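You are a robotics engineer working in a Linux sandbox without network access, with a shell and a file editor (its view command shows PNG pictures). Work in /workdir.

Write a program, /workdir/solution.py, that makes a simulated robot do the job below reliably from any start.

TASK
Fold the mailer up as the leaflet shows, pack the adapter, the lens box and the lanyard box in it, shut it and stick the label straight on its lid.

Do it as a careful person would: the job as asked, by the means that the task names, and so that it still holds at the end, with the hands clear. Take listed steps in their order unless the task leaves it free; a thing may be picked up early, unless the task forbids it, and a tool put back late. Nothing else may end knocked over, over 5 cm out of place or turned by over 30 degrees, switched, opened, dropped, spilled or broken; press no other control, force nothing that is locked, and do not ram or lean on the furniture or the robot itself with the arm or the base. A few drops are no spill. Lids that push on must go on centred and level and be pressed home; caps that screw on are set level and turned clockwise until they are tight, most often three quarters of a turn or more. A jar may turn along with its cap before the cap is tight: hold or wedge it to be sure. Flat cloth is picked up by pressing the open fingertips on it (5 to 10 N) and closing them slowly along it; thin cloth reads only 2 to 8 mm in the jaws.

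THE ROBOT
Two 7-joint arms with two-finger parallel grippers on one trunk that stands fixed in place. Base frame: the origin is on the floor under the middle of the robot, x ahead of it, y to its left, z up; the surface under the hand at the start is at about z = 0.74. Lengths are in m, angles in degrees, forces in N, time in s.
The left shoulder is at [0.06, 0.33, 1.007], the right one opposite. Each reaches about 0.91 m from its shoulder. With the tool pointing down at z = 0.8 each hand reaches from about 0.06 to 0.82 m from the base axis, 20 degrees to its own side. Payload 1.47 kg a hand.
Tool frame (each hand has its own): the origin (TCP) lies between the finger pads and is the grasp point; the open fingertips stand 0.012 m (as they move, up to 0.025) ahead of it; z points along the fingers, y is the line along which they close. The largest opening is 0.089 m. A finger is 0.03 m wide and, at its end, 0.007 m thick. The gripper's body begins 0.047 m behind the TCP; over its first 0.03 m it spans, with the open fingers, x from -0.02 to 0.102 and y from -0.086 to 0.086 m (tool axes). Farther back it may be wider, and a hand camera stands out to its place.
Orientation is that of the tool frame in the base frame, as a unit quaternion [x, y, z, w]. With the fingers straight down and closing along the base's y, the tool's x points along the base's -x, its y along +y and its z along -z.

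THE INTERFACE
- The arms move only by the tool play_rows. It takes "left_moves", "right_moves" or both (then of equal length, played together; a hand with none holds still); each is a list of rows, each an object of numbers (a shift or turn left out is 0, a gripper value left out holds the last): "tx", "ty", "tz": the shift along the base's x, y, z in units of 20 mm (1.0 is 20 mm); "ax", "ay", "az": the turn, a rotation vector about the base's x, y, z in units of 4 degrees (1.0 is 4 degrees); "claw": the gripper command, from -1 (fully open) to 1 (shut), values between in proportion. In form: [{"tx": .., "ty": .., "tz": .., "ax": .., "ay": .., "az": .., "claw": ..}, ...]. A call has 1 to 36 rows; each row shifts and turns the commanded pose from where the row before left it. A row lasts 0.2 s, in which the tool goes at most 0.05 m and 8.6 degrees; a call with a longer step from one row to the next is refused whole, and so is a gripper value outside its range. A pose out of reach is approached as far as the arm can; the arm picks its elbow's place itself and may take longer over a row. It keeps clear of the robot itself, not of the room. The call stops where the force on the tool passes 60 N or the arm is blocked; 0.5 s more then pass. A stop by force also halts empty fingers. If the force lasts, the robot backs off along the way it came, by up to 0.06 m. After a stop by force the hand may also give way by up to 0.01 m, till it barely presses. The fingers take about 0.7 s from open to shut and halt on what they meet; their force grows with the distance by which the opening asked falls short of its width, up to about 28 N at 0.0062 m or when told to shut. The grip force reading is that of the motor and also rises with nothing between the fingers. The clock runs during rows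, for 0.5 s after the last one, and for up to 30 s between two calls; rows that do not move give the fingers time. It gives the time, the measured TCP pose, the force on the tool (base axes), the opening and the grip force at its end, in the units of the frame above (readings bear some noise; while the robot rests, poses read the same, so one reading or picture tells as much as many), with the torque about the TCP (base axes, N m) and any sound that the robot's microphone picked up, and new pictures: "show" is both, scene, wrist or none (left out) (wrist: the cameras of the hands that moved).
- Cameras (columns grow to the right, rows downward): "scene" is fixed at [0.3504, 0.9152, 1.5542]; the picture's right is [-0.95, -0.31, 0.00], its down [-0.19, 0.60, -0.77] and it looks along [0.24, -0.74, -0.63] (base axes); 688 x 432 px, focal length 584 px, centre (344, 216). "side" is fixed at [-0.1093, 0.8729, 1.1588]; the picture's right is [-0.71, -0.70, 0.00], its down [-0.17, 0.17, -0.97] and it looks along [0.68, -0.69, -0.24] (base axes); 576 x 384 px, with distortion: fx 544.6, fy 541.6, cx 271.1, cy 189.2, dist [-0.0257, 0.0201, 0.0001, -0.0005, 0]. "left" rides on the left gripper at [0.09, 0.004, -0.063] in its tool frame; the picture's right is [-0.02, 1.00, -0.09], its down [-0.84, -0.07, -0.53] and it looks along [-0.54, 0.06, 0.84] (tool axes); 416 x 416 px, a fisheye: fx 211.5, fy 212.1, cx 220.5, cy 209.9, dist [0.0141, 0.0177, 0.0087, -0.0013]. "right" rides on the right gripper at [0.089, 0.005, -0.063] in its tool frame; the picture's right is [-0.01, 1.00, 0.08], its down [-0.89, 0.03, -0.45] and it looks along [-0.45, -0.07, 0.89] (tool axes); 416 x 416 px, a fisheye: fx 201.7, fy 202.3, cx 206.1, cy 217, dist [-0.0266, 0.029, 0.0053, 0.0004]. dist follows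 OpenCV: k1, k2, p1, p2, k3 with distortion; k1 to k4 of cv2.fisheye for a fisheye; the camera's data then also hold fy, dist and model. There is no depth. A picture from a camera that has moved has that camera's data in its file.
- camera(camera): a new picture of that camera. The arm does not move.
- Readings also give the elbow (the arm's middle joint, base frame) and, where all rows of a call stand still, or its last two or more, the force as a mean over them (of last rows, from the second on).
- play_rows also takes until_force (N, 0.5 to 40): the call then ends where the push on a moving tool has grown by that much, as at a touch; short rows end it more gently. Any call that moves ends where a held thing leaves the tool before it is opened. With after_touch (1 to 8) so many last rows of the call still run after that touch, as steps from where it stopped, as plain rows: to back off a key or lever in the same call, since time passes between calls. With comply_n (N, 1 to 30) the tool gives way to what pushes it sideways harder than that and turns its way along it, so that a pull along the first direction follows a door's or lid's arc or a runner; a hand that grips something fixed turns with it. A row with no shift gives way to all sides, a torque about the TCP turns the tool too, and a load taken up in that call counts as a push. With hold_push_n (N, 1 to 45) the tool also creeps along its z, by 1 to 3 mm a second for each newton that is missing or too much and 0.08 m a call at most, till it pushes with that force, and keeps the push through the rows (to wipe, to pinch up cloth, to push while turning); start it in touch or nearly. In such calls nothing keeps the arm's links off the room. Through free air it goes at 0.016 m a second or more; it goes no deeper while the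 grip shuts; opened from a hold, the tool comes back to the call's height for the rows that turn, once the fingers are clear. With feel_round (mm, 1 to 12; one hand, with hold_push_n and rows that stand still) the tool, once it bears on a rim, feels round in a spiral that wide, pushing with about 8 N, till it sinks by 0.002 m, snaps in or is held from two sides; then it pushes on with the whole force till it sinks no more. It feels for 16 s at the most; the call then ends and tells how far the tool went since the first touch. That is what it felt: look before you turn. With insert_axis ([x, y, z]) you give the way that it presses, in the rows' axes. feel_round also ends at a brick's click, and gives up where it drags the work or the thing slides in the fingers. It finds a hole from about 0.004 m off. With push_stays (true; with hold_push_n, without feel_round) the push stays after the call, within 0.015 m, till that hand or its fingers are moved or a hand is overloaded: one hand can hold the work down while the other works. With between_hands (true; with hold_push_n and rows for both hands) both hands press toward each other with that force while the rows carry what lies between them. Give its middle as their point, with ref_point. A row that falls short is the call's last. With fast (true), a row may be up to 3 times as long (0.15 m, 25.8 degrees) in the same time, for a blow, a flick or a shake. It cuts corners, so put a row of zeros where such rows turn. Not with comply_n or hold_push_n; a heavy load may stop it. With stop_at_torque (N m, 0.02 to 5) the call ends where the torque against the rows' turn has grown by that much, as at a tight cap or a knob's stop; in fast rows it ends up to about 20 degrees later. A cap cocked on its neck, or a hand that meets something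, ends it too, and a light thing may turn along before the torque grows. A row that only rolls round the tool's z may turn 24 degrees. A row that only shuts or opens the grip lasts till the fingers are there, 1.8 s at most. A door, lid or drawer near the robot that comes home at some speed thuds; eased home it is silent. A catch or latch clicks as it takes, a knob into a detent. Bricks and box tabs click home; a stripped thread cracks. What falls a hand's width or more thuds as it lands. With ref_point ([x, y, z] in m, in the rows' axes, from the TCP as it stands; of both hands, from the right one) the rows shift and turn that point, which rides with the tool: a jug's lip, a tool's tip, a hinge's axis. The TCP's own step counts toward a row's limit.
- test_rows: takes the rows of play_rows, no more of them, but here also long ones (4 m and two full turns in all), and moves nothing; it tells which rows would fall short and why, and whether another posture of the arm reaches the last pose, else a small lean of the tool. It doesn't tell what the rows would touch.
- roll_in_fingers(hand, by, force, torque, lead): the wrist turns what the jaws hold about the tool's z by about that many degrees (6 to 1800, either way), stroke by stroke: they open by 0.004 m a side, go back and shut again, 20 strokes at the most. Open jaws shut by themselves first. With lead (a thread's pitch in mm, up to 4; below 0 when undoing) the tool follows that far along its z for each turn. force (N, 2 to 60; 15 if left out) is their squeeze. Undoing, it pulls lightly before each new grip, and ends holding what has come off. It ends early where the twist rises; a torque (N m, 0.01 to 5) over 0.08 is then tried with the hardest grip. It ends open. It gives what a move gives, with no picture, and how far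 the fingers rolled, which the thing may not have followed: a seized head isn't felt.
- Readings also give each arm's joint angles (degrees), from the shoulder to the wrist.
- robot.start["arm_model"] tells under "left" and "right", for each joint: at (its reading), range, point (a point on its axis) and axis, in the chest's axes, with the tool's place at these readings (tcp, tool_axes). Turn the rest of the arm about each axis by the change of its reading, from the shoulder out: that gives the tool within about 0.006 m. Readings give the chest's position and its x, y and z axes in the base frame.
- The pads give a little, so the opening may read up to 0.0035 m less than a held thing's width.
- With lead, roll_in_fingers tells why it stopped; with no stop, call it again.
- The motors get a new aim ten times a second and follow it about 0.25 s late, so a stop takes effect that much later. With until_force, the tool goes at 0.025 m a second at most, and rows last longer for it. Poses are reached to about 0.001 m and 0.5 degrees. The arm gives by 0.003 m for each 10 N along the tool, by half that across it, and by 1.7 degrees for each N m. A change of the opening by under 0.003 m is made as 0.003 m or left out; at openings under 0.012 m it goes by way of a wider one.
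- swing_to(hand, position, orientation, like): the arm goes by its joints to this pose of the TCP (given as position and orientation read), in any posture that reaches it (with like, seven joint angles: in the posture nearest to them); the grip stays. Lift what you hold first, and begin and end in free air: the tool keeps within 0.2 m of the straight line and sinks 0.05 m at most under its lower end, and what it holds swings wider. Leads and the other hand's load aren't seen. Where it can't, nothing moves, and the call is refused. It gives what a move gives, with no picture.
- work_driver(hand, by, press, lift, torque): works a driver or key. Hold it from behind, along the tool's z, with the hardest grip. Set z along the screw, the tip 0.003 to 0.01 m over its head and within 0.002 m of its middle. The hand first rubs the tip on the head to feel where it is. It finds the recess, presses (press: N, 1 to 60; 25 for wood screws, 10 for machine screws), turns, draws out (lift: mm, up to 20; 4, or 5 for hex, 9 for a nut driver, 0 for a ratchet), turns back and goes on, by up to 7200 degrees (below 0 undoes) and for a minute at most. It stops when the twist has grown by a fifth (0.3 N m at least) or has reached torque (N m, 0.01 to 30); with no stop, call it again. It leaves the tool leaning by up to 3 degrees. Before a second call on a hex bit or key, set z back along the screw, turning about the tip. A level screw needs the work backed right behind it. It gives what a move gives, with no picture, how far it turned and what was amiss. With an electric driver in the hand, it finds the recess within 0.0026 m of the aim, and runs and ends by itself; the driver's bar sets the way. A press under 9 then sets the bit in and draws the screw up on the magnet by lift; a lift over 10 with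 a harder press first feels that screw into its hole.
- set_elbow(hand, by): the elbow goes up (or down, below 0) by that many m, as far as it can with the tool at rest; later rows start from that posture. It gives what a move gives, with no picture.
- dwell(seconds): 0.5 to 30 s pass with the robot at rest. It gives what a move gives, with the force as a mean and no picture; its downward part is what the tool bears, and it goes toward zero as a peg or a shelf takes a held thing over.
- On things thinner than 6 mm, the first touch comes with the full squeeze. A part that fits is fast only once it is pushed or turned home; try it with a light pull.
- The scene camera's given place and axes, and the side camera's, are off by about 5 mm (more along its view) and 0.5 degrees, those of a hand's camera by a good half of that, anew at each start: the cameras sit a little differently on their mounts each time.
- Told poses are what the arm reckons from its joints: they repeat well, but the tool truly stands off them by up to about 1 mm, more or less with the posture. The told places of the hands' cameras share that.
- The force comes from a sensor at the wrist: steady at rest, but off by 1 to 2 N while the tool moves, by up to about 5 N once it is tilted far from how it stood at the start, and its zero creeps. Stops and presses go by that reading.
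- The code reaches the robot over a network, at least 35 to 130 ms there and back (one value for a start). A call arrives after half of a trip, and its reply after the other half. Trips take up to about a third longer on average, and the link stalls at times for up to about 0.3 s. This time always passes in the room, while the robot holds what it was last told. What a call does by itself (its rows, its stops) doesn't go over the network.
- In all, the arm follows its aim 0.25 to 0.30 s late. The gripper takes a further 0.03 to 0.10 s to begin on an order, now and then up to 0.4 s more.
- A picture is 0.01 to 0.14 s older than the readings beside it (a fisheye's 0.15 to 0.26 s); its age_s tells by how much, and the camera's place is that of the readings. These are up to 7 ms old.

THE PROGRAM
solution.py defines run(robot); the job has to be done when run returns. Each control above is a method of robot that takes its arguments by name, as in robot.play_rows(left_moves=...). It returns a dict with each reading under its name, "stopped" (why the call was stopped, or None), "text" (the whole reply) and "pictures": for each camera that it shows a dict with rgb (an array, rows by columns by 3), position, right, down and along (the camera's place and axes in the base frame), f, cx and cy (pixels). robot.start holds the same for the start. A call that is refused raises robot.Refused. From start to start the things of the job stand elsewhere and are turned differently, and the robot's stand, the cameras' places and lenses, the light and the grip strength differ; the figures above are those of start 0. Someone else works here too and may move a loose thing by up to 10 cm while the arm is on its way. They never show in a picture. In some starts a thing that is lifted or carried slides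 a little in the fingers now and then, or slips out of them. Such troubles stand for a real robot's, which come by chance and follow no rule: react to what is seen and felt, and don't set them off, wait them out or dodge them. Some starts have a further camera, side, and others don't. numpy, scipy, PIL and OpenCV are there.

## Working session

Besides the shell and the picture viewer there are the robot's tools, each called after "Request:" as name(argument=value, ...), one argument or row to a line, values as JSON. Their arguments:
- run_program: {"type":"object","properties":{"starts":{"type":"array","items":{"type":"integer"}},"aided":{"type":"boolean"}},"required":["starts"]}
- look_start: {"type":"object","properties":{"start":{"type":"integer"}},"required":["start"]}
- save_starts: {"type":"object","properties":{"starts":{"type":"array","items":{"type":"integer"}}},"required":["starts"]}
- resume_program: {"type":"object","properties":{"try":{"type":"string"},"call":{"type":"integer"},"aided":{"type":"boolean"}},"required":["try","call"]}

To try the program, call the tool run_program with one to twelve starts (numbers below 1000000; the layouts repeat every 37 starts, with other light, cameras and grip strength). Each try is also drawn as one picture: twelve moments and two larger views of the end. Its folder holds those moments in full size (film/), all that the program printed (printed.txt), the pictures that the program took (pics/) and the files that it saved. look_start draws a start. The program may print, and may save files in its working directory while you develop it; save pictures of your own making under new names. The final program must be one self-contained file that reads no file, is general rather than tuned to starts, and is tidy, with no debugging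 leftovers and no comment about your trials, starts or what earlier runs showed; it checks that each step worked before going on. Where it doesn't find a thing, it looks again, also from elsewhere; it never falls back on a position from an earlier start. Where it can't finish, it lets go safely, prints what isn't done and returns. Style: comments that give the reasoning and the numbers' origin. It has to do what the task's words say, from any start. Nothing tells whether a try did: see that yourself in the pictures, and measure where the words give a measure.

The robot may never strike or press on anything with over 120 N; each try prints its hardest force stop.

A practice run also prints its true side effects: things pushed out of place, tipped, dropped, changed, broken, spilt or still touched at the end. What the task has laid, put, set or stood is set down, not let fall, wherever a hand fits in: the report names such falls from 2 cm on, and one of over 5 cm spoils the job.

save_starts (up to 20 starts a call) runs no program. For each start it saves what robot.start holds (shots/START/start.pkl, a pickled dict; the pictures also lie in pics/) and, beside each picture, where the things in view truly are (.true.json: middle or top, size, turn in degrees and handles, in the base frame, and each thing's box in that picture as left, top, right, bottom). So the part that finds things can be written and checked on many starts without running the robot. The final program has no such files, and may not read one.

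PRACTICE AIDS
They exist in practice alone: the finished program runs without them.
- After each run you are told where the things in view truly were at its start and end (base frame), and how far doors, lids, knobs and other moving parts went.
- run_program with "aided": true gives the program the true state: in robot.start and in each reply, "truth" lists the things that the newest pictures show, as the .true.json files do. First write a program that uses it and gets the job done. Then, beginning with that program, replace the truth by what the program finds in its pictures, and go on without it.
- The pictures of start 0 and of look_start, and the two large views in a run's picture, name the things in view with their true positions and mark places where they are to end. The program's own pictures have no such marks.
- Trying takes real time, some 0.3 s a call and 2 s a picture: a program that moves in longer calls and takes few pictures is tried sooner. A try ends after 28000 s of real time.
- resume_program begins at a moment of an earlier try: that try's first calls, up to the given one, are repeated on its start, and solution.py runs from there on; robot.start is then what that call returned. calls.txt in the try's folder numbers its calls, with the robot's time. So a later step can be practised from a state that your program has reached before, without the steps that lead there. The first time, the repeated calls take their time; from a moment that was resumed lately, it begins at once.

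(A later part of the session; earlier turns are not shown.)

```bash
cd /workdir && cat src/f_job.py && cat dev/aid.py dev/x7.py dev/dbg.py mk.sh lg.sh
```

```text
# ---------------------------------------------------------------- the job

DOWN = vec(0, 0, -1)
INWARD = vec(-1, 0, 0)


def arc(first, last, step=10):
    """Angles from just after `first` up to `last`."""
    return np.linspace(first, last, int(abs(last - first) / step) + 2)[1:]


def stay(seconds):
    return Way(rows=round(5 * seconds))


class Job:
    def __init__(self, robot):
        self.robot, self.hands = robot, Hands(robot)
        self.frame = None  # the mailer's

    def at(self, side, tip, tool, opening=0.0, **details):
        """A waypoint in the mailer's frame, with +u toward that hand's side."""
        return self.hands.way(HAND[side], self.frame.mirrored(side), tip, tool, opening, **details)

    def go(self, side, ways, other=None, **options):
        paths = {HAND[side]: ways, HAND[-side]: other}
        return self.hands.move({hand: own for hand, own in paths.items() if own}, **options)

    def on_face(self, side, angles, panel, u, v, tool, **details):
        """The shut fingertips against the outer face of a folded panel."""
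        normal = panel_poses(angles)[panel][0] @ UP
        return self.at(side, folded(angles, panel, u, v, -CARD / 2), tool, corner=normal, **details)

    def pressing(self, side, u, v, force, lean=12, z=CARD):
        """Waypoints that set the shut fingertips down and hold the card there."""
        tool = aim(0, lean)
        return [self.at(side, (u, v, z + 14), tool, corner=DOWN),
                self.at(side, (u, v, z), tool, corner=DOWN, rows=2),
                self.at(side, (u, v, z), tool, corner=DOWN, push=force * DOWN, rows=3)]

    def rim_grip(self, side, opening=0.0, lift=0.0, roll=0.0, **details):
        """The jaws astride the front wall; `roll` tips the mailer to this side."""
        tip, tipping = vec(45, -HALF_V - 0.5, 25 + lift), turn((0, 1, 0), roll)
        pivot = vec(115, 0, 0)
        return self.at(side, pivot + tipping @ (tip - pivot), tipping @ aim(0, 15, -1), opening, **details)

    def gripping(self, side):
        return [self.rim_grip(side, 32, 55), self.rim_grip(side, 32, rows=3), self.rim_grip(side)]

    def releasing(self, side):
        return [self.rim_grip(side), self.rim_grip(side, 32), self.rim_grip(side, 32, 55)]

    def carry_blank(self, side, frames):
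        hand, tool = HAND[side], aim(180)
        self.hands.swing(hand, self.at(side, (231, 0, 110), tool, OPEN))
        self.go(side, [self.at(side, (231, 0, 6), tool, OPEN, rows=4), PAUSE]); self.note('above', side)
        self.go(side, [self.at(side, (231, 0, -0.5), tool, OPEN), self.at(side, (205, 0, -0.5), tool, OPEN, rows=3),
                       Way(opening=76), PAUSE]); self.note('pinched', side)
        ways = [self.at(side, (205, 0, 3), tool, OPEN)._replace(opening=None)]
        for self.frame in frames:
            ways.append(self.at(side, (205, 0, 5), tool, OPEN)._replace(opening=None))
        self.go(side, ways + [PAUSE], stride=20, carrying=True); self.note('carried', side)
        self.go(side, [Way(opening=OPEN), self.at(side, (222, 0, 15), tool, OPEN), self.at(side, (200, 0, 110), aim(180, 15), OPEN)])
        self.note('dropped', side)

    def fold_front(self, side):
        tool = aim(90, 0, -40)

        def under(angle):
            rim = folded({"front": angle}, "front", 35, -HALF_V - WALL, -CARD / 2)
            return self.at(side, rim + tool @ (-FINGER[0], 0, 14), tool)

        def against(angle, lean, radius, **details):
            return self.on_face(side, {"front": angle}, "front", 35, -HALF_V - radius,
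                                aim(90, 0, -lean), **details)

        hold = self.pressing(-side, 45, 25, 35, 20)
        self.go(side, [self.at(side, (35, -140, 40), tool), self.at(side, (35, -135, -35), tool), under(-10)],
                [self.at(-side, (45, 25, 70), aim(0, 20))] + hold); self.note('under', side)
        self.go(side, [under(angle) for angle in arc(-10, 50)]
                + [against(angle, 40, 44) for angle in arc(55, 110, 14)]
                + [against(125, 32, 47), against(138, 25, 50),
                   against(142, 25, 50, push=vec(0, 9, -33), rows=3), stay(4)]); self.note('pressed', side)
        self.go(side, [against(138, 25, 50, rows=2), against(110, 30, 50), against(80, 35, 50),
                       self.at(side, (60, -110, 70), tool)])
        self.go(-side, hold[1::-1] + [self.at(-side, (45, 0, 80), aim(0, 15))]); self.note('front', side)

    def fold_back(self, side):
        def crank(angle, radius=178, u=55, lean=(53, 0), **details):
            return self.on_face(side, {"back": angle}, "back", u, HALF_V + radius, aim(180, *lean), **details)

        tool = aim(180, 53)
        self.go(-side, self.gripping(-side) + [self.rim_grip(-side, roll=17, rows=5)],
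                [self.at(side, (150, 225, 90), tool)]); self.note('rolled', side)
        self.go(side, [self.at(side, (125, 225, 18), tool), self.at(side, (58, 225, 18), tool, rows=3)]); self.note('under', side)
        hold = self.pressing(-side, 45, -20, 30)
        self.go(-side, [self.rim_grip(-side, rows=4)] + self.releasing(-side)[1:]); self.note('down', side)
        self.go(-side, [self.at(-side, (45, -15, 75), aim(0, 12), rows=3)] + hold); self.note('held', side)
        self.go(side, [crank(angle) for angle in arc(10, 95)] + [stay(2)]); self.note('95', side)
        self.go(side, [crank(angle) for angle in arc(95, 42, 14)]); self.note('42', side)
        beside = self.pressing(-side, 185, 0, 30)
        self.go(-side, hold[1::-1] + beside)
        self.go(side, [crank(angle) for angle in arc(42, 92)]
                + [crank(110, 170, 50, (50, 18)), crank(125, 140, 45, (40, 25)),
                   crank(132, 100, 40, (30, 25)), crank(136, 50, 35, (20, 25)),
                   crank(142, 50, 35, (20, 25), push=vec(0, -9, -33), rows=3), stay(4)]); self.note('pressed', side)
        self.go(side, [crank(136, 50, 35, (20, 25), rows=2), crank(110, 52, 45, (35, 30)),
                       self.at(side, (70, 90, 70), aim(180, 45, 30)), self.at(side, (110, 150, 90), aim(180, 45, 15)),
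                       self.at(side, (190, 110, 110), aim(180, 35)), self.at(side, (190, 0, 110), aim(180, 30))])
        self.go(-side, beside[1::-1] + [self.at(-side, (185, -30, 85), aim(0, 15))]); self.note('back', side)

    def fold_ears(self, side):
        def tip(u, v, z=24, lean=(35, 0)):
            return self.at(side, (u, v, z), aim(180, *lean))

        self.go(side, [tip(130, -75, 80), tip(124, -75)])
        self.go(side, [tip(124, -35), tip(116, -20), tip(95, -14), tip(78, -16), tip(73, -22), stay(1)], stride=18); self.note('front ear', side)
        self.go(side, [tip(80, 5), tip(115, 5, 45), tip(165, 15, 45, (40, 0)), tip(162, 78, 30, (40, 0)),
                       tip(125, 78, 24, (40, 0))])
        self.go(side, [tip(125, 35, 24, (40, 0)), tip(116, 20, 24, (38, -10)), tip(95, 14, 24, (35, -20)),
                       tip(78, 18, 24, (35, -22)), tip(72, 28, 24, (35, -24)), stay(1.4)], stride=18); self.note('back ear', side)
        self.go(side, [tip(72, 5, 40, (35, -20)), tip(85, -10, 80, (35, -10)), tip(190, 0, 110, (30, 0))]); self.note('ears', side)

    def roll_side(self, side):
        def lifting(u, z, lean, **details):
            tool = aim(180, lean)
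            return self.at(side, vec(u, 0, z) - FINGER[0] * tool[:, 0], tool, **details)

        def astride(u, z, opening, lean=0, **details):
            return self.at(side, (u, 0, z), aim(-90, lean), opening, pad=INWARD, **details)

        self.go(side, [lifting(240, 100, 48), lifting(235, 38, 53, rows=4), lifting(190, 37, 53, rows=3)],
                [self.rim_grip(-side, roll=12, rows=4)]); self.note('under', side)
        self.go(side, [lifting(182, 44, 53, rows=4), lifting(148, 82, 50, rows=3), lifting(90, 102, 40, rows=3), stay(2)],
                [self.rim_grip(-side, rows=4), self.rim_grip(-side, push=8 * DOWN)]); self.note('90', side)
        self.go(side, [lifting(160, 95, 35), lifting(200, 100, 25), lifting(200, 100, 0)]); self.note('free', side)
        self.go(side, [astride(205, 66, 56)]); self.note('ready', side)
        self.go(side, [astride(175, 74, 56), astride(140, 95, 56), astride(107, 103, 56), astride(72, 92, 56)], stride=18); self.note('45', side)
        self.go(side, [astride(53, 66, 56), astride(53, 50, 50), astride(59, 33, 39)], stride=12); self.note('130', side)
        self.go(side, [astride(72, 24, 26, -5), astride(82, 20, 17, -8), astride(86, 20, 13, -8), PAUSE], stride=10); self.note('in', side)
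        self.go(side, [astride(78, 22, 25, rows=2), astride(78, 80, 25), astride(110, 120, 25)]); self.note('off', side)
        self.go(side, [self.at(side, (190, -20, 120), aim(-120)), self.at(side, (190, 0, 110), aim(180, 30))]); self.note('look', side)
class Aided(Job):
    def note(s,label,side=None):
        if side: SPY.camera(camera=HAND[side])
        rep(label)
    def locate(s,side):
        SPY.camera(camera=HAND[side]); s.frame=SPY.frame()
def begin(robot):
    global SPY,H
    SPY=Spy(robot); J=Aided(SPY); H=J.hands
    for c in ('scene','left','right'):
        if 'mailer' in SPY.T: break
        SPY.camera(camera=c)
    if SPY.last['clock']>1: SPY.z0=740.0
    J.frame=SPY.frame(); return J
def run(robot):
    J=begin(robot); F=J.frame; G=Frame([510,-25,F.origin[2]],-93.3)
    J.carry_blank(1,[Frame(F.origin+(G.origin-F.origin)*t,F.yaw+(G.yaw-F.yaw)*t) for t in np.linspace(0,1,4)[1:]]); J.locate(1)
    H.swing('right',J.at(1,(90,25,120),aim(0,20))); H.swing('left',J.at(-1,(80,-100,120),aim(90,0,-40)))
    J.fold_front(-1); H.swing('left',J.at(-1,(190,60,130),aim(180,35))); J.locate(-1)
    J.fold_back(-1); J.locate(-1)
    for s in (-1,1):
        J.go(-s,J.gripping(-s)+[J.rim_grip(-s,push=6*DOWN)]); J.locate(s)
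        J.fold_ears(s); J.roll_side(s)
        J.go(-s,J.releasing(-s)+[J.at(-s,(190,-40,120),aim(0,10))])
        if s<0:
            H.swing('right',J.at(1,(190,0,110),aim(180,30))); H.swing('left',J.at(-1,(150,-50,120),aim(0,15))); J.locate(1)
    J.note('end',1)
# ---- dev only
import builtins, time, pickle
np.set_printoptions(precision=1,suppress=True,linewidth=200)
def print(*a):
    with open('log.txt','a') as f: builtins.print(*a,file=f)
SHORT={'front wall':'F','back wall':'B','lid':'lid','tuck flap':'tuck'}
def short(n):
    n=n[7:]
    return SHORT.get(n) or ''.join(w[0] for w in n.split()).upper()
def myname(n):
    n=n[7:]
    return n.replace('wall top','top').replace(' wall','').replace(' flap','').replace('lid wing','wing')
class Spy:
    def __init__(s,robot):
        s.r=robot; s.start=dict(robot.start); s.start.setdefault('arm_model',ARM_START['arm_model']); s.Refused=robot.Refused
        s.n=0; s.T={}; s.fresh=set(); s.take(robot.start); s.rec=[]; s.last=s.start
        if 'left_position' not in s.start: s.start.update(s.dwell(seconds=0.5))
    def take(s,r):
        s.fresh=set()
        for t in r.get('truth') or []: s.T[t['name']]=t; s.fresh.add(t['name'])
    def __getattr__(s,name):
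        def f(**kw):
            r=getattr(s.r,name)(**kw); s.n+=1; s.take(r)
            if 'clock' in r: s.last=r
            if r.get('stopped') and 'as much as was asked' not in r['stopped']: print(f'  [{s.n}] STOP',r['stopped'][:150])
            ex=[l for l in r['text'].split('\n') if not l.startswith(('left_','right_','left joints','right joints','chest','clock','stop','taken'))]
            if ex: print(f'  [{s.n}] {name}:',str(ex)[:400])
            return r
        return f
    def state(s,all=False):
        m=s.T.get('mailer',{})
        return f"M{m.get('centre')} y{m.get('yaw')} t{m.get('tilt')} "+' '.join(f"{short(n)}={t['now']:.0f}" for n,t in sorted(s.T.items()) if 'now' in t and abs(t['now'])>0.9 and (all or n in s.fresh))
    def angles(s): return {myname(n):t['now'] for n,t in s.T.items() if 'now' in t}
    def frame(s):
        m=s.T['mailer']; o=1000*np.array(m['centre']); 
        if not 'z0' in s.__dict__: s.z0=1000*m['foot_top_z'][0]
        o[2]=s.z0; return Frame(o,m['yaw'])
def rep(label):
    r=SPY.last; F=SPY.frame() if SPY.T else Frame([0,0,0],-90); out=[]
    for h in HANDS:
        R=Rotation.from_quat(r[h+'_orientation']).as_matrix(); w=1000*r[h+'_gripper_width']
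        out+=[h[0].upper(),np.round(F.local(1000*np.array(r[h+'_position'])+R[:,2]*finger_length(w))).astype(int),f'w{w:.0f}',np.array(r[h+'_ft_force'])@F.axes]
    print(SPY.n,r['clock'],label,*out,SPY.state())
#!/bin/bash
# usage: mk.sh dev/xN.py ...
cd /workdir; cat src/*.py dev/armstart.py dev/dbg.py "$@" > solution.py && python -c "exec(open('/workdir/solution.py').read())"
#!/bin/bash
cd /workdir; for d in $(ls -d runs/*|tail -${1:-1}); do echo "== $d"; cat $d/log.txt; done
```

```bash
cd /workdir && cat dev/geom.py dev/lib0.py dev/util.py dev/mont.py dev/summ.py dev/top.py dev/armstart.py
```

```text
"design-time clearance checks"
import sys
for f in ('a_head','b_arm','c_model'): exec(open(f'/workdir/src/{f}.py').read())
def _box(x0,x1,y0,y1,z0,z1,st=3):
    g=[np.linspace(a,b,int(abs(b-a)/st)+2) for a,b in((x0,x1),(y0,y1),(z0,z1))]
    P=np.stack(np.meshgrid(*g,indexing='ij'),-1); m=np.ones(P.shape[:3],bool); m[1:-1,1:-1,1:-1]=False
    return P[m]
def _link(a,b,hx,r):
    return np.vstack([_box(-hx,hx,p[0]-r,p[0]+r,p[1]-r,p[1]+r,4) for p in np.linspace(a,b,10)])
def gripper(w):
    zt=finger_length(w); G={}; h=w/2
    el=(51+35*(w/OPEN)**0.8-5, -44-26*w/OPEN)
    for s,n in((1,'+'),(-1,'-')):
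        G['finger'+n]=np.vstack([_box(-15,15,h,h+6.5,zt-12,zt),_box(-15.5,15.5,h,h+12.5,zt-42,zt-12)])*[1,s,1]
        G['link'+n]=np.vstack([_link((h+8,zt-46),(h+22,zt-62),13,5),_link((h+8,zt-46),(20,-85),13,5),_link((h+22,zt-62),el,7,5),_link(el,(45,-88),7,5)])*[1,s,1]
    B=_box(-1,1,-51,51,-145,-42,4); B=_box(-30,30,-51,51,-145,-42,4); B[:,0]*=(22+15*(-42-B[:,2])/103)/30; G['body']=B
    a,z=np.meshgrid(np.arange(0,360,6),np.arange(-290,-144,4)); G['wrist']=np.stack([42*cos(a),42*sin(a),z],-1).reshape(-1,3)
    G['cam']=np.vstack([_box(-13,13,-13,13,-13,13)@turn((0,1,0),30)+[97,4,-74]]+[_box(-4,4,-4,4,-4,4)+p for p in np.linspace([35,4,-125],[90,4,-80],12)])
    G['box']=_box(-57,-32,-17,17,-122,-82)
    return G
def poly_dist(P,poly):
    A=poly[:,:2];B=np.roll(A,-1,0);p=P[:,None,:2];d=B-A
    t=np.clip(((p-A)*d).sum(-1)/(d*d).sum(-1),0,1); e=np.linalg.norm(p-A-t[...,None]*d,axis=-1).min(1)
    c=((A[:,1]>p[...,1])!=(B[:,1]>p[...,1]))&(p[...,0]<A[:,0]+(p[...,1]-A[:,1])*d[:,0]/np.where(d[:,1]==0,1e-9,d[:,1]))
    e[c.sum(1)%2==1]=0
    return np.hypot(e,np.maximum(np.abs(P[:,2]-CARD/2)-CARD/2,0))
def place(tip,tool,w,pad=None):
    side=0 if pad is None else np.sign(np.array(pad)@tool[:,1])
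    p=np.array(tip)-tool@vec(0,side*w/2,finger_length(w))
    return {k:v@tool.T+p for k,v in gripper(w).items()}
def clear(angles,tip,tool,w,pad=None,lim=15):
    G=place(tip,tool,w,pad); poses=panel_poses(angles); out=[]
    for k,P in G.items():
        if P[:,2].min()<lim: out.append((P[:,2].min(),k,'table'))
        for n,pn in PANELS.items():
            R,t=poses[n]; Q=(P-t)@R; Q=Q[np.abs(Q[:,2])<lim+3]
            if len(Q):
                d=poly_dist(Q,pn.outline).min()
                if d<lim: out.append((d,k,n))
    return ', '.join(f'{k}/{n} {d:.0f}' for d,k,n in sorted(out))
np.set_printoptions(precision=1,suppress=True,linewidth=200)
def pdist(angles,name,G):
    R,t=panel_poses(angles)[name]; Q=(np.vstack(list(G.values()))-t)@R; Q=Q[np.abs(Q[:,2])<10]
    return poly_dist(Q,PANELS[name].outline).min() if len(Q) else 9
def sweep(angles,name,wps,step=1,n=8,lim=8):
    "pushes panel `name` along the waypoints (tip,tool,w)"
    angles=dict(angles); last=wps[0]
    for wp in wps:
        for t in np.linspace(0,1,n+1)[1:]:
            tip=np.array(last[0])*(1-t)+np.array(wp[0])*t; tool=from_rotvec(t*turn_between(last[1],wp[1]))@last[1]; w=last[2]*(1-t)+wp[2]*t
            G=place(tip,tool,w); k=0
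            while pdist(angles,name,G)<0.4 and k<60: angles[name]=angles.get(name,0)+step; k+=1
        last=wp; print(wp[0],name,angles.get(name,0),'|',clear(angles,*wp,lim=lim))
    return angles
import numpy as np, cv2, time, pickle
from scipy.spatial.transform import Rotation as Rot

def unit(v):
    v=np.asarray(v,float); return v/np.linalg.norm(v)

class Cam:
    def __init__(s,d):
        s.rgb=d.get('rgb'); s.p=np.array(d['position'],float)
        R=np.array([d['right'],d['down'],d['along']],float)
        u,_,vt=np.linalg.svd(R); s.R=u@vt
        s.f=np.array([d['f'],d.get('fy',d['f'])]); s.c=np.array([d['cx'],d['cy']])
        s.model=d.get('model'); s.k=np.array(d.get('dist',[0]*5),float)
    def project(s,P):
        q=(np.asarray(P,float)-s.p)@s.R.T
        if s.model=='fisheye':
            r=np.hypot(q[...,0],q[...,1])+1e-12; t=np.arctan2(r,q[...,2]); t2=t*t; k=s.k
            d=t*(1+t2*(k[0]+t2*(k[1]+t2*(k[2]+t2*k[3]))))
            xy=q[...,:2]*(d/r)[...,None]
        else:
            xy=q[...,:2]/np.maximum(q[...,2:],1e-6); k=s.k; x,y=xy[...,0],xy[...,1]; r2=x*x+y*y
            g=1+r2*(k[0]+r2*(k[1]+r2*k[4]))
            xy=np.stack([x*g+2*k[2]*x*y+k[3]*(r2+2*x*x),y*g+k[2]*(r2+2*y*y)+2*k[3]*x*y],-1)
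        return xy*s.f+s.c
    def ray(s,px):
        px=np.asarray(px,float); xy=(px-s.c)/s.f
        if s.model=='fisheye':
            d=np.linalg.norm(xy,axis=-1)+1e-12; t=d.copy(); k=s.k
            for _ in range(12):
                t2=t*t; t=d/(1+t2*(k[0]+t2*(k[1]+t2*(k[2]+t2*k[3]))))
            q=np.concatenate([xy*(np.sin(t)/d)[...,None],np.cos(t)[...,None]],-1)
        else:
            u=cv2.undistortPoints(xy.reshape(-1,1,2),np.eye(3),s.k).reshape(xy.shape)
            q=np.concatenate([u,np.ones(u.shape[:-1]+(1,))],-1); q/=np.linalg.norm(q,axis=-1,keepdims=True)
        return q@s.R
    def on_plane(s,px,z):
        r=s.ray(px); return s.p+r*((z-s.p[2])/r[...,2:])
    def sample(s,P):
        px=s.project(P).astype(np.float32)
        return cv2.remap(s.rgb,px[...,0],px[...,1],cv2.INTER_CUBIC)

def triang(cams,pxs):
    A=np.zeros((3,3));b=np.zeros(3)
    for c,p in zip(cams,pxs):
        r=c.ray(p);M=np.eye(3)-np.outer(r,r);A+=M;b+=M@c.p
    return np.linalg.solve(A,b)

def frame(z,y=None,x=None):
    z=unit(z)
    if y is not None:
        y=unit(np.asarray(y,float)-z*np.dot(y,z)); x=np.cross(y,z)
    else:
        x=unit(np.asarray(x,float)-z*np.dot(x,z)); y=np.cross(z,x)
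    return np.column_stack([x,y,z])
def rot(axis,deg): return Rot.from_rotvec(unit(axis)*np.radians(deg)).as_matrix()
DOWN=frame([0,0,-1],y=[0,1,0])

class Bot:
    def __init__(s,robot):
        s.r=robot; s.last=robot.start; s.n=0
    def pos(s,h): return np.array(s.last[h+'_position'],float)
    def R(s,h): return Rot.from_quat(s.last[h+'_orientation']).as_matrix()
    def F(s,h): return np.array(s.last[h+'_ft_force'],float)
    def rows(s,p0,R0,p1,R1,n,claw=None):
        d=(np.asarray(p1)-p0)/n/0.02; a=np.degrees(Rot.from_matrix(R1@R0.T).as_rotvec())/n/4
        row=dict(tx=float(d[0]),ty=float(d[1]),tz=float(d[2]),ax=float(a[0]),ay=float(a[1]),az=float(a[2]))
        if claw is not None: row['claw']=float(claw)
        return [dict(row) for _ in range(n)]
    def play(s,**kw):
        s.last=s.r.play_rows(**kw); s.n+=1
        if s.last['stopped']: print('  stopped:',s.last['stopped'].replace('the force on the tool changed by as much as was asked; the commanded pose now lies on the row\'s line, as far along as the tool got','touch'))
        ex=[l for l in s.last['text'].split('\n') if not l.startswith(('left','right','chest','clock','stop'))]
        if ex: print('  text:',ex)
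        return s.last
    def move(s,h,p=None,R=None,claw=None,step=0.04,turn=8,nmin=1,**kw):
        p0,R0=s.pos(h),s.R(h)
        p=p0 if p is None else np.asarray(p,float); R=R0 if R is None else R
        n=int(max(nmin,np.ceil(np.linalg.norm(p-p0)/step),np.ceil(np.degrees(Rot.from_matrix(R@R0.T).magnitude())/turn)))
        rows=s.rows(p0,R0,p,R,n,claw)
        for i in range(0,n,36):
            r=s.play(**{h+'_moves':rows[i:i+36]},**kw)
            if r['stopped']: break
        return r
    def cam(s,name):
        r=s.r.camera(camera=name); s.camreply=r; s.n+=1
        return Cam(r['pictures'][name])

SHORT={'front wall':'F','back wall':'B','lid':'lid','tuck flap':'tuck'}
def short(n):
    n=n[7:]
    return SHORT.get(n) or ''.join(w[0] for w in n.split()).upper()
def tr(b,rep=None):
    T={t['name']:t for t in (rep or b.last).get('truth',[])}
    m=T.get('mailer',{})
    return f"M{m.get('centre')} y{m.get('yaw')} t{m.get('tilt')} "+' '.join(f"{short(n)}={t['now']:.0f}" for n,t in sorted(T.items()) if 'now' in t and abs(t['now'])>0.4)
class MF:
    "mailer frame, mm"
    def __init__(s,O,yaw): s.O=np.array(O,float); s.Rm=rot([0,0,1],yaw)
    def P(s,u,v,z): return s.O+s.Rm@np.array([u,v,z])/1000
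    def inv(s,p): return s.Rm.T@(p-s.O)*1000
def mf_truth(rep,z=None):
    T={t['name']:t for t in rep['truth']}
    G={'mailer':(0,0),'mailer front wall':(0,-46.5),'mailer back wall':(0,46.5),'mailer right outer wall':(93.3,0),'mailer left outer wall':(-93.3,0)}
    m=T['mailer']; yaw=m['yaw']; Rm=rot([0,0,1],yaw)
    O=np.mean([np.array(T[n].get('pivot',T[n]['centre']))-Rm@np.array([*g,0])/1000 for n,g in G.items() if n in T],0)
    O[2]=m['foot_top_z'][0] if z is None else z
    return MF(O,yaw)
np.set_printoptions(precision=1,suppress=True,linewidth=200)

WMAX=0.0888
def tiplen(w): return 0.012-0.04204+np.sqrt(0.055**2-(0.035465-(WMAX-w)/2)**2)
def claw_of(w): return float(np.clip(1-2*w/WMAX,-1,1))
def slerp(R0,R1,t): return Rot.from_rotvec(Rot.from_matrix(R1@R0.T).as_rotvec()*t).as_matrix()@R0
class Bot2(Bot):
    """tracks the commanded pose; waypoints are (p, R, w[, n])"""
    def __init__(s,robot):
        Bot.__init__(s,robot); s.cmd={}; s.w={}
        for h in('left','right'): s.sync(h); s.w[h]=s.last[h+'_gripper_width']
    def sync(s,h): s.cmd[h]=(s.pos(h),s.R(h))
    def swing(s,h,p,R,like=None):
        kw={} if like is None else dict(like=[float(x) for x in like])
        s.last=s.r.swing_to(hand=h,position=[float(x) for x in p],orientation=[float(x) for x in Rot.from_matrix(R).as_quat()],**kw); s.n+=1
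        s.cmd[h]=(np.array(p),R)
    def dense(s,h,wps,step,turn):
        p0,R0=s.cmd[h]; w0=s.w[h]; out=[]
        for wp in wps:
            p,R,w=wp[:3]
            p=p0 if p is None else np.asarray(p,float); R=R0 if R is None else R; w=w0 if w is None else w
            n=int(max(wp[3] if len(wp)>3 else 1,np.ceil(np.linalg.norm(p-p0)/step-1e-6),np.ceil(np.degrees(Rot.from_matrix(R@R0.T).magnitude())/turn-1e-6)))
            for i in range(1,n+1): out.append((p0+(p-p0)*i/n,slerp(R0,R,i/n),w0+(w-w0)*i/n))
            p0,R0,w0=p,R,w
        return out
    def go(s,left=None,right=None,step=0.04,turn=8,**kw):
        D={h:s.dense(h,w,step,turn) for h,w in(('left',left),('right',right)) if w}
        n=max(len(d) for d in D.values())
        for d in D.values(): d+=[d[-1]]*(n-len(d))
        for i in range(0,n,36):
            args={}
            for h,d in D.items():
                p0,R0=s.cmd[h]; w0=s.w[h]; rows=[]
                for p,R,w in d[i:i+36]:
                    rows+=s.rows(p0,R0,p,R,1,claw_of(w) if abs(w-w0)>1e-7 else None); p0,R0,w0=p,R,w
                args[h+'_moves']=rows
            r=s.play(**args,**kw)
            for h,d in D.items():
                seg=[s.cmd[h]+(s.w[h],)]+d[i:i+36]
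                if r['stopped']:
                    import re
                    m=re.search(r'in row (\d+)',r['stopped']); k=int(m.group(1)) if m else len(seg)-1
                    a,c=seg[k-1],seg[k]; e=c[0]-a[0]
                    if "row's line" in r['stopped'] and np.linalg.norm(e)>1e-6:
                        e=unit(e); s.cmd[h]=(a[0]+e*np.dot(s.pos(h)-a[0],e),c[1])
                    else: s.sync(h)
                    s.w[h]=c[2]
                else:
                    s.cmd[h]=seg[-1][:2]; s.w[h]=seg[-1][2]
                    if 'hold_push_n' in kw:
                        p,R=s.cmd[h]; e=unit(kw.get('insert_axis',R[:,2])); s.cmd[h]=(p+e*np.dot(s.pos(h)-p,e),R)
            if r['stopped']: break
        return r
def at(P,R,w,side=0,n=1,x=0):
    "waypoint that puts the fingertip (pad edge of finger `side`) at P"
    return (P-R@np.array([x,side*w/2,tiplen(w)]),R,w,n)
STILL=(None,None,None,2)
import builtins
def print(*a):
    with open('log.txt','a') as f: builtins.print(*a,file=f)

class Arm:
    def __init__(s,start,h):
        m=start['arm_model'][h]; s.q0=np.array(m['at']); s.lim=np.array(m['range']); c=np.array(start['chest position'])
        s.pt=np.array(m['point'])+c; s.ax=np.array([unit(a) for a in m['axis']]); s.tcp=np.array(m['tcp'])+c
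        u,_,vt=np.linalg.svd(np.array(m['tool_axes']).T); s.R0=u@vt
    def fk(s,q):
        R=np.eye(3);t=np.zeros(3);pts=[];axs=[]
        Q=Rot.from_rotvec(s.ax*np.radians(np.asarray(q)-s.q0)[:,None]).as_matrix()
        for i in range(7):
            pts.append(R@s.pt[i]+t);axs.append(R@s.ax[i])
            t=t+R@(s.pt[i]-Q[i]@s.pt[i]);R=R@Q[i]
        return R@s.tcp+t,R@s.R0,np.array(pts),np.array(axs)
    def jac(s,q,tip=(0,0,0)):
        p,R,pts,axs=s.fk(q); return np.vstack([np.cross(axs,p+R@np.asarray(tip)-pts).T,axs.T])
    def ik(s,p,R,q):
        q=np.array(q,float)
        for _ in range(60):
            p1,R1,pts,axs=s.fk(q); e=np.r_[p-p1,0.3*Rot.from_matrix(R@R1.T).as_rotvec()]
            if np.linalg.norm(e)<1e-4: break
            J=np.vstack([np.cross(axs,p1-pts).T,0.3*axs.T]); d=np.degrees(J.T@np.linalg.solve(J@J.T+1e-4*np.eye(6),e))
            q+=d*min(1,15/np.abs(d).max())
        return q,np.linalg.norm(e)

KJ=np.array([900,1250,900,850,850,700,700.])
def give(b,h,R,F,p=None):
    "how far the tool yields to force F on it"
    if not hasattr(b,'arm'): b.arm={k:Arm(ARM_START,k) for k in('left','right')}
    q=b.last[h+'_joint angles']
    if p is not None: q,_=b.arm[h].ik(p,R,q)
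    J=b.arm[h].jac(q)[:3]; F=np.asarray(F,float)
    return J@((J.T@F)/KJ)+R@((R.T@F)*[1.5e-4,1.5e-4,3e-4])
def atf(b,h,P,R,w,F,side=0,n=1):
    p=at(P,R,w,side)[0]
    return (p-give(b,h,R,F,p),R,w,n)
ARM_START={'arm_model': {'left': {'at': [-38.01, -15.47, -11.89, 122.51, -3.23, 72.74, 131.5], 'range': [[-175.0, 175.0], [-116.0, 118.0], [-175.0, 175.0], [-3.0, 181.0], [-175.0, 175.0], [-95.0, 178.0], [-175.0, 175.0]], 'point': [[0.06, 0.33, 0.0], [0.06, 0.33, 0.0], [-0.0016, 0.2819, 0.2824], [0.0308, 0.3209, 0.2961], [0.2594, 0.586, 0.2679], [0.2594, 0.586, 0.2679], [0.3097, 0.6428, 0.1708]], 'axis': [[0.0, 0.0, -1.0], [-0.6158, 0.7879, 0.0], [0.2101, 0.1642, -0.9638], [-0.7591, 0.6487, -0.0549], [-0.6325, -0.715, 0.2979], [-0.7492, 0.6624, -0.0011], [-0.0001, 0.0016, 1.0]], 'slides': [False, False, False, False, False, False, False], 'tcp': [0.3097, 0.6425, 0.021], 'tool_axes': [[-1.0, -0.0003, -0.0001], [-0.0003, 1.0, -0.0016], [0.0001, -0.0016, -1.0]]}, 'right': {'at': [-12.13, 21.32, 44.41, 93.15, -15.55, 71.9, -144.8], 'range': [[-175.0, 175.0], [-116.0, 118.0], [-175.0, 175.0], [-3.0, 181.0], [-175.0, 175.0], [-95.0, 178.0], [-175.0, 175.0]], 'point': [[0.06, -0.33, 0.0], [0.06, -0.33, 0.0], [0.1641, -0.3524, 0.2729], [0.206, -0.3238, 0.2593], [0.503, -0.1398, 0.2239], [0.503, -0.1398, 0.2239], [0.5652, -0.0961, 0.1269]], 'axis': [[0.0, 0.0, 1.0], [0.2101, 0.9777, 0.0], [0.3555, -0.0764, 0.9316], [-0.4872, 0.8354, 0.2544], [0.777, 0.5476, -0.3105], [-0.5762, 0.8173, -0.0004], [0.0004, -0.0002, -1.0]], 'slides': [False, False, False, False, False, False, False], 'tcp': [0.5652, -0.0961, -0.0229], 'tool_axes': [[-1.0, 0.0002, -0.0004], [0.0002, 1.0, -0.0002], [0.0004, -0.0002, -1.0]]}}, 'chest position': [-0.0001, -0.0002, 1.0069]}
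from lib0 import *
import glob,json
from PIL import Image
def load(f):
    d=json.load(open(f[:-4]+'.json')); d['rgb']=np.array(Image.open(f).convert('RGB')); return Cam(d)
def grid(out,u0,u1,v0,v1,sc,step=10):
    out=np.ascontiguousarray(out); g=out.copy()
    for u in range(int(np.ceil(u0/step))*step,int(u1),step):
        x=int(round((u-u0)*sc)); cv2.line(g,(x,0),(x,out.shape[0]),(0,0,255) if u%50 else (255,0,0),1)
    for v in range(int(np.ceil(v0/step))*step,int(v1),step):
        y=int(round((v1-v)*sc)); cv2.line(g,(0,y),(out.shape[1],y),(0,0,255) if v%50 else (255,0,0),1)
    out=cv2.addWeighted(out,0.75,g,0.25,0)
    for u in range(int(np.ceil(u0/step))*step,int(u1),step): cv2.putText(out,str(u),(int((u-u0)*sc)-8,10),0,0.35,(255,0,0))
    for v in range(int(np.ceil(v0/step))*step,int(v1),step): cv2.putText(out,str(v),(0,int((v1-v)*sc)+3),0,0.35,(255,0,0))
    return out
import sys,glob,json
from PIL import Image, ImageDraw
import numpy as np
def mont(fs,out,cols=3,scale=1.0,crop=None):
    ims=[]
    for f in fs:
        im=Image.open(f).convert('RGB') if isinstance(f,str) else Image.fromarray(f)
        if crop: im=im.crop(crop)
        if scale!=1: im=im.resize((int(im.width*scale),int(im.height*scale)),Image.LANCZOS)
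        if isinstance(f,str): ImageDraw.Draw(im).text((3,3),f.split('/')[-1],fill=(255,0,0))
        ims.append(im)
    w=max(i.width for i in ims);h=max(i.height for i in ims)
    M=Image.new('RGB',(w*min(cols,len(ims)),h*((len(ims)+cols-1)//cols)))
    for i,im in enumerate(ims): M.paste(im,(w*(i%cols),h*(i//cols)))
    M.save(out)
if __name__=='__main__':
    import argparse
    a=argparse.ArgumentParser();a.add_argument('fs',nargs='+');a.add_argument('-o',default='/workdir/tmp/a.png');a.add_argument('-c',type=int,default=3);a.add_argument('-s',type=float,default=1);a.add_argument('-b',default=None)
    a=a.parse_args(); mont(a.fs,a.o,a.c,a.s,tuple(map(int,a.b.split(','))) if a.b else None)
import json,pickle,glob,sys
import numpy as np
def truth(s):
    T={}
    for f in glob.glob(f'/workdir/shots/{s}/pics/*.true.json'):
        for t in json.load(open(f))['things']: T[t['name']]=t
    return T
if __name__=='__main__':
  names=set()
  for s in range(20):
    T=truth(s); names|=set(T)
    st=pickle.load(open(f'/workdir/shots/{s}/start.pkl','rb'))
    print(s,'L',st['left_position'],'R',st['right_position'],list(st['pictures']), st['pictures']['scene']['position'])
    for n in T:
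        if 'size' in T[n] and 'centre' in T[n]: print('   ',n,T[n]['centre'],T[n]['size'],T[n]['yaw'],T[n]['tilt'])
  print(names)
import sys; sys.path.insert(0,'/workdir/dev')
from util import *; from summ import truth; from mont import mont
ims=[]
for s in sys.argv[1:]:
    T=truth(s); z=T['mailer']['foot_top_z'][0]; c=load(f'/workdir/shots/{s}/pics/000_scene.png')
    X,Y=np.meshgrid(np.arange(1.0,0.28,-0.003),np.arange(0.7,-0.7,-0.003),indexing='ij')
    im=np.ascontiguousarray(c.sample(np.stack([X,Y,X*0+z],-1)))
    for x in (0.4,0.6,0.8):
        for y in np.arange(-0.6,0.61,0.2): cv2.circle(im,(int((0.7-y)/0.003),int((1-x)/0.003)),1,(255,0,0),-1)
    l=T['label']; a=np.radians(l['yaw']); u=np.array([np.cos(a),np.sin(a)]); v=np.array([-u[1],u[0]]); ce=np.array(l['centre'][:2])+0.053*v
    P=np.array([ce+0.06*(i*u+j*v) for i,j in((1,1),(1,-1),(-1,-1),(-1,1))]); cv2.polylines(im,[np.stack([(0.7-P[:,1])/0.003,(1-P[:,0])/0.003],-1).astype(np.int32)],True,(0,255,0))
    cv2.putText(im,s,(5,20),0,0.7,(255,0,0),2); ims.append(im)
mont(ims,'/workdir/tmp/a.png',3)
ARM_START={'arm_model': {'left': {'at': [-38.01, -15.47, -11.89, 122.51, -3.23, 72.74, 131.5], 'range': [[-175.0, 175.0], [-116.0, 118.0], [-175.0, 175.0], [-3.0, 181.0], [-175.0, 175.0], [-95.0, 178.0], [-175.0, 175.0]], 'point': [[0.06, 0.33, 0.0], [0.06, 0.33, 0.0], [-0.0016, 0.2819, 0.2824], [0.0308, 0.3209, 0.2961], [0.2594, 0.586, 0.2679], [0.2594, 0.586, 0.2679], [0.3097, 0.6428, 0.1708]], 'axis': [[0.0, 0.0, -1.0], [-0.6158, 0.7879, 0.0], [0.2101, 0.1642, -0.9638], [-0.7591, 0.6487, -0.0549], [-0.6325, -0.715, 0.2979], [-0.7492, 0.6624, -0.0011], [-0.0001, 0.0016, 1.0]], 'slides': [False, False, False, False, False, False, False], 'tcp': [0.3097, 0.6425, 0.021], 'tool_axes': [[-1.0, -0.0003, -0.0001], [-0.0003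, 1.0, -0.0016], [0.0001, -0.0016, -1.0]]}, 'right': {'at': [-12.13, 21.32, 44.41, 93.15, -15.55, 71.9, -144.8], 'range': [[-175.0, 175.0], [-116.0, 118.0], [-175.0, 175.0], [-3.0, 181.0], [-175.0, 175.0], [-95.0, 178.0], [-175.0, 175.0]], 'point': [[0.06, -0.33, 0.0], [0.06, -0.33, 0.0], [0.1641, -0.3524, 0.2729], [0.206, -0.3238, 0.2593], [0.503, -0.1398, 0.2239], [0.503, -0.1398, 0.2239], [0.5652, -0.0961, 0.1269]], 'axis': [[0.0, 0.0, 1.0], [0.2101, 0.9777, 0.0], [0.3555, -0.0764, 0.9316], [-0.4872, 0.8354, 0.2544], [0.777, 0.5476, -0.3105], [-0.5762, 0.8173, -0.0004], [0.0004, -0.0002, -1.0]], 'slides': [False, False, False, False, False, False, False], 'tcp': [0.5652, -0.0961, -0.0229], 'tool_axes': [[-1.0, 0.0002, -0.0004], [0.0002, 1.0, -0.0002], [0.0004, -0.0002, -1.0]]}}}
ARM_START['chest position']=[-0.0001, -0.0002, 1.0069]
```

```bash
cd /workdir && ./lg.sh && ls runs/021_start0 runs/021_start0/film && ls runs/021_start0/pics | tail -8
```

```text
== runs/021_start0
3 3.8 above L [-694 -264  276] w89 [-0.1  0.1 -0.2] R [231   0   6] w89 [ 0.1 -0.3  0. ] M[0.585, -0.047, 0.741] y-89.0 t0 
5 6.4 pinched L [-693 -264  276] w89 [-0.  -0.1  0. ] R [205   0   1] w84 [ 0.2 -1.   5.6] M[0.585, -0.046, 0.741] y-89.0 t0 
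7 8.9 carried L [-656 -234  276] w89 [-0.1  0.1  0. ] R [205  -1   3] w84 [ 0.  -0.3 -0.3] M[0.509, -0.025, 0.742] y-93.0 t0 
9 10.7 dropped L [-656 -234  276] w89 [0.  0.  0.1] R [199   0 110] w89 [ 0.5 -0.4  0.1] M[0.509, -0.025, 0.741] y-93.0 t0 
14 20.0 under L [ -35 -106  -31] w0 [-0.1 -0.   0.1] R [31 24  7] w0 [ 1.3 -2.2 33. ] M[0.509, -0.025, 0.741] y-93.0 t0 
16 27.9 pressed L [-36 -21  17] w0 [ 3.7 -0.7 11.7] R [32 24  7] w0 [ 0.4 -1.5 32.3] M[0.51, -0.024, 0.741] y-93.0 t0 F=151 LFE=-45 RFE=-45
19 31.3 front L [ -60 -110   70] w0 [-0.1  0.1  0. ] R [45  0 79] w0 [ 0.3  0.  -0.4] M[0.509, -0.025, 0.741] y-93.0 t0 F=86 LFE=-20 RFE=-20
23 40.5 rolled L [-155  224   90] w0 [ 0.  -0.3  0.1] R [ 51 -47  45] w3 [0.2 0.1 0.2] M[0.509, -0.03, 0.776] y-93.0 t17 F=90 LFE=-20 RBE=4 RFE=-20 RIW=3 ROW=10 RWT=4
25 42.3 under L [-63 225  18] w0 [-0.1 -0.5 -0.2] R [ 51 -47  45] w3 [-0.2 -0.2  0.7] M[0.509, -0.03, 0.776] y-93.0 t17 F=90 RBE=4 RFE=-20 RIW=3 ROW=10 RWT=4
27 44.9 down L [-64 224  18] w0 [-0.1 -0.3  0.1] R [ 44 -46  81] w32 [ 0.  -0.1  0. ] M[0.509, -0.027, 0.748] y-94.0 t9 B=2 F=85 LLW=1 lid=1 RBE=1 RFE=-20 RWT=1
29 47.5 held L [-64 222  18] w0 [-0.7 -0.6 -1.2] R [ 28 -20   6] w0 [-0.7  1.4 28.8] M[0.51, -0.027, 0.741] y-94.0 t0 B=10 F=85 LFE=-20 LLW=1 lid=7 RBE=1 RFE=-20 RWT=1
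31 52.0 95 L [-50  44 188] w0 [-2.   4.3 -0.4] R [ 30 -20   6] w0 [ 2.2 -5.6 31.8] M[0.506, -0.025, 0.741] y-92.0 t0 B=90 F=83 LLW=1 lid=8 RBE=1 RFE=-20 RLW=1 RWT=1
33 54.2 42 L [-61 190 108] w0 [-0.2 -0.1  0. ] R [ 30 -20   5] w0 [ 0.8 -4.2 30.8] M[0.506, -0.025, 0.741] y-92.0 t0 B=44 F=83 LFE=-20 LLW=1 lid=1 RBE=1 RFE=-20 RWT=1
37 66.1 pressed L [-20  14  27] w0 [ 0.2  4.9 22.3] R [170   1   5] w0 [ 0.7 -0.1 26.8] M[0.505, -0.025, 0.741] y-92.0 t0 B=150 F=81 LBE=-30 RBE=-30 RFE=-20 RLW=1
40 71.2 back L [-190    7  110] w0 [ 0.  -0.1  0.3] R [184 -30  85] w0 [ 0.1 -0.4 -0.1] M[0.505, -0.025, 0.741] y-92.0 t0 LBE=-11 LLW=1 RBE=-11 RFE=-20 RLW=1
46 79.3 front ear L [-74 -21  24] w0 [-0.5  0.2  0.8] R [ 44 -47  25] w3 [ 0.7 -1.9  7.7] M[0.505, -0.027, 0.741] y-92.0 t0 B=82 F=89 LBE=-11 LFE=148 LLW=1 RFE=-20
49 85.6 back ear L [-79  23  25] w0 [-2.7 -1.2  2.9] R [ 45 -47  25] w3 [ 5.4 -0.   7. ] M[0.508, -0.031, 0.741] y-94.0 t0 B=75 F=88 LBE=130 LFE=79 LLW=69 LWT=1 RFE=-20
51 87.6 ears L [-191    1  110] w0 [-0.1 -0.3  0.2] R [ 43 -47  25] w3 [ 1.4 -0.6  5.4] M[0.505, -0.027, 0.741] y-92.0 t0 B=73 F=88 LLW=36 LWT=1 lid=-1 RBE=-11 RFE=-20
53 90.2 under L [-204    0   26] w0 [-0.2 -0.1  0.1] R [ 48 -47  39] w3 [-0.3 -0.1  0.2] M[0.506, -0.031, 0.765] y-92.0 t12 B=73 F=89 LWT=1 lid=-1 RBE=-9 RFE=-20 ROW=8 RWT=2
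55 94.9 90 L [-103   -1   94] w0 [-0.5 -0.5  0.1] R [ 43 -47  25] w3 [ 0.3 -0.2  6.8] M[0.507, -0.029, 0.741] y-92.0 t0 B=73 F=88 LBE=88 LFE=89 LIW=5 LLW=36 LOW=87 LWT=6 RFE=-20
57 97.1 free L [-216   -1  101] w0 [ 0.1  0.1 -0.1] R [ 44 -48  25] w3 [ 0.1 -0.2  7. ] M[0.507, -0.028, 0.741] y-92.0 t0 B=73 F=88 LIW=1 LLW=36 LWT=1 lid=-1 RBE=-9 RFE=-20 RWT=1
59 99.9 ready L [-234   -1   67] w56 [-0.1  0.2 -0.2] R [ 44 -48  25] w3 [ 0.1 -0.1  6. ] M[0.507, -0.028, 0.741] y-92.0 t0 B=73 F=88 LIW=1 LOW=44 LWT=1 lid=-1 RBE=-9 RFE=-20 RWT=1
61 102.6 45 L [-102    0   93] w56 [-1.7 -0.1  0.4] R [ 43 -47  25] w3 [-0.2 -0.3  6.7] M[0.507, -0.029, 0.741] y-92.0 t0 B=72 F=89 LBE=90 LFE=90 LIW=13 LLW=36 LOW=90 LWT=28 RFE=-20
63 104.6 130 L [-79   0  35] w39 [ 0.4 -0.1  2.7] R [ 44 -47  25] w3 [ 0.7 -0.6  6.8] M[0.507, -0.029, 0.741] y-92.0 t0 B=72 F=89 LBE=90 LFE=90 LIW=47 LLW=36 LOW=90 LWT=86 RFE=-20
  [64] STOP stopped in row 5 (left hand): the held thing left the tool; the commanded pose is now the measured one
66 108.3 in L [-93  -1  22] w14 [1.3 0.  2. ] R [ 44 -48  24] w3 [-1.5  0.   7.8] M[0.507, -0.028, 0.741] y-92.0 t0 B=72 F=89 LBE=89 LFE=89 LIW=105 LLW=36 LOW=90 LWT=75 RFE=-20
68 110.1 off L [-124   -1  120] w25 [ 0.2 -0.1  0.2] R [ 44 -48  24] w3 [ 1.9 -2.2 10.5] M[0.507, -0.028, 0.741] y-92.0 t0 B=72 F=89 LBE=89 LIW=104 LLW=36 LOW=90 LWT=75 RBE=-9 RFE=-20
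70 113.2 look L [-191   -1  109] w0 [-0.2 -0.5  0.2] R [ 44 -48  24] w3 [-1.  -0.5  8. ] M[0.507, -0.028, 0.741] y-92.0 t0 B=72 F=89 LFE=89 LIW=104 LLW=36 LWT=75 RBE=-9 RFE=-20 RWT=1
  [77] STOP stopped in row 5 (right hand): the force on the tool passed its limit at 62 N (the readings are from after the stop); the commanded pose is now the me
79 133.4 front ear L [-44 -47  25] w3 [ 0.  -1.4  0.3] R [ 73 -22  24] w0 [ 0.1  0.6 -0.2] M[0.506, -0.028, 0.741] y-92.0 t0 F=89 LBE=89 LFE=89 LIW=104 LOW=90 LWT=75 RBE=-9 RFE=148 RWT=1
82 139.6 back ear L [-43 -47  26] w3 [-0.2  0.5  0.2] R [74 27 24] w0 [ 0.5 -1.  -0.2] M[0.506, -0.027, 0.741] y-92.0 t0 F=88 LFE=89 LIW=104 LOW=90 LWT=75 RBE=140 RFE=79 RLW=1 RWT=1
84 142.2 ears L [-44 -47  26] w3 [-0.1 -0.4 -0.1] R [189   0 110] w0 [ 0.2 -0.2  0.1] M[0.506, -0.028, 0.741] y-92.0 t0 B=73 F=88 LBE=89 LFE=89 LIW=104 LLW=36 LOW=90 LWT=75 RIW=1 RLW=1
86 145.7 under L [-48 -47  40] w3 [-0.2 -0.5  0.2] R [201  -1  25] w0 [ 0.2 -0.7 -0.1] M[0.507, -0.026, 0.763] y-92.0 t12 B=73 F=86 LBE=89 LFE=89 LIW=104 LOW=90 LWT=75 RIW=1 RWT=1
88 150.3 90 L [-44 -47  25] w3 [0.7 0.  6.1] R [103   0  94] w0 [ 1.  -0.5  0. ] M[0.506, -0.028, 0.741] y-92.0 t0 F=88 LFE=89 LIW=104 LOW=90 LWT=75 RBE=89 RIW=5 RLW=1 ROW=88 RWT=5
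90 152.8 free L [-44 -47  25] w3 [ 0.6 -0.2  7.6] R [216   0 101] w0 [ 0.4 -0.2  0.1] M[0.506, -0.028, 0.741] y-92.0 t0 B=73 F=88 LBE=89 LFE=89 LIW=104 LLW=36 LOW=90 LWT=75 RIW=1 RWT=1
92 155.7 ready L [-45 -47  25] w3 [ 0.6 -0.5  7.4] R [232  -1  68] w56 [ 0.  -0.2  0.2] M[0.506, -0.029, 0.741] y-92.0 t0 B=73 F=88 LBE=89 LFE=89 LIW=104 LLW=36 LOW=90 LWT=75 RIW=1 RWT=1
94 158.3 45 L [-44 -48  25] w3 [0.6 0.  7.1] R [100  -2  94] w56 [ 1.8 -0.4  0.7] M[0.507, -0.028, 0.741] y-92.0 t0 F=88 LFE=89 LIW=104 LOW=90 LWT=75 RBE=90 RIW=14 RLW=1 ROW=90 RWT=29
96 160.3 130 L [-44 -47  25] w3 [ 0.  -0.4  7.5] R [79 -1 35] w39 [-0.3 -0.1  2.5] M[0.506, -0.028, 0.741] y-92.0 t0 F=88 LFE=89 LIW=104 LOW=90 LWT=75 RBE=90 RFE=90 RIW=52 ROW=90 RWT=82
98 162.0 in L [-44 -47  25] w3 [-0.7 -0.4  6.5] R [92  0 24] w14 [-1.5 -0.7  3.7] M[0.506, -0.028, 0.741] y-92.0 t0 F=88 LFE=89 LIW=104 LOW=90 LWT=75 RBE=90 RFE=90 RIW=105 ROW=90 RWT=75
100 164.3 off L [-44 -47  25] w3 [ 0.8 -0.2  6. ] R [124  -1 122] w25 [ 0.1 -0.4  0. ] M[0.506, -0.028, 0.741] y-92.0 t0 B=73 F=89 LBE=89 LFE=89 LIW=104 LOW=90 LWT=75 RIW=104 RLW=1 RWT=75
102 167.5 look L [-44 -47  25] w3 [ 0.5 -0.1  6.3] R [190  -1 110] w0 [ 0.  -0.3 -0.1] M[0.506, -0.028, 0.741] y-92.0 t0 B=73 F=88 LBE=89 LFE=89 LIW=104 LLW=36 LOW=90 LWT=75 RLW=1 RWT=75
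104 170.3 end L [-189  -40  122] w0 [-0.1 -0.3  0.4] R [191  -1 110] w0 [-0.2 -0.2  0. ] M[0.506, -0.028, 0.741] y-92.0 t0 LFE=89 LLW=36 LOW=90 LWT=75 RBE=89 RFE=89 RIW=104 RLW=1 ROW=90 RWT=75
runs/021_start0:
calls.txt
film
film.png
log.txt
pics
printed.txt
solution.py

runs/021_start0/film:
00_0s.png
01_15s.png
02_37s.png
03_48s.png
04_65s.png
05_79s.png
06_95s.png
07_108s.png
08_120s.png
09_136s.png
10_156s.png
11_170s.png
118_right.json
118_right.png
121_right.json
121_right.png
123_right.json
123_right.png
125_right.json
125_right.png
```

View /workdir/start0/pics/000_scene.png

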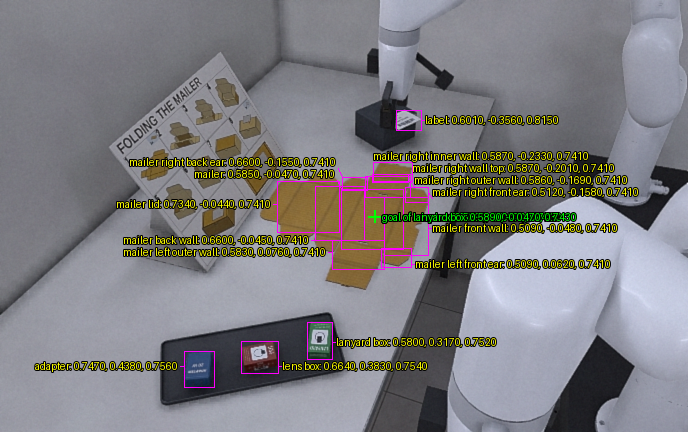

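```bash
cd /workdir && python dev/mont.py runs/021_start0/film/11_170s.png runs/021_start0/pics/125_right.png -c 2 -s 1.3
```

```text
(no output)
```

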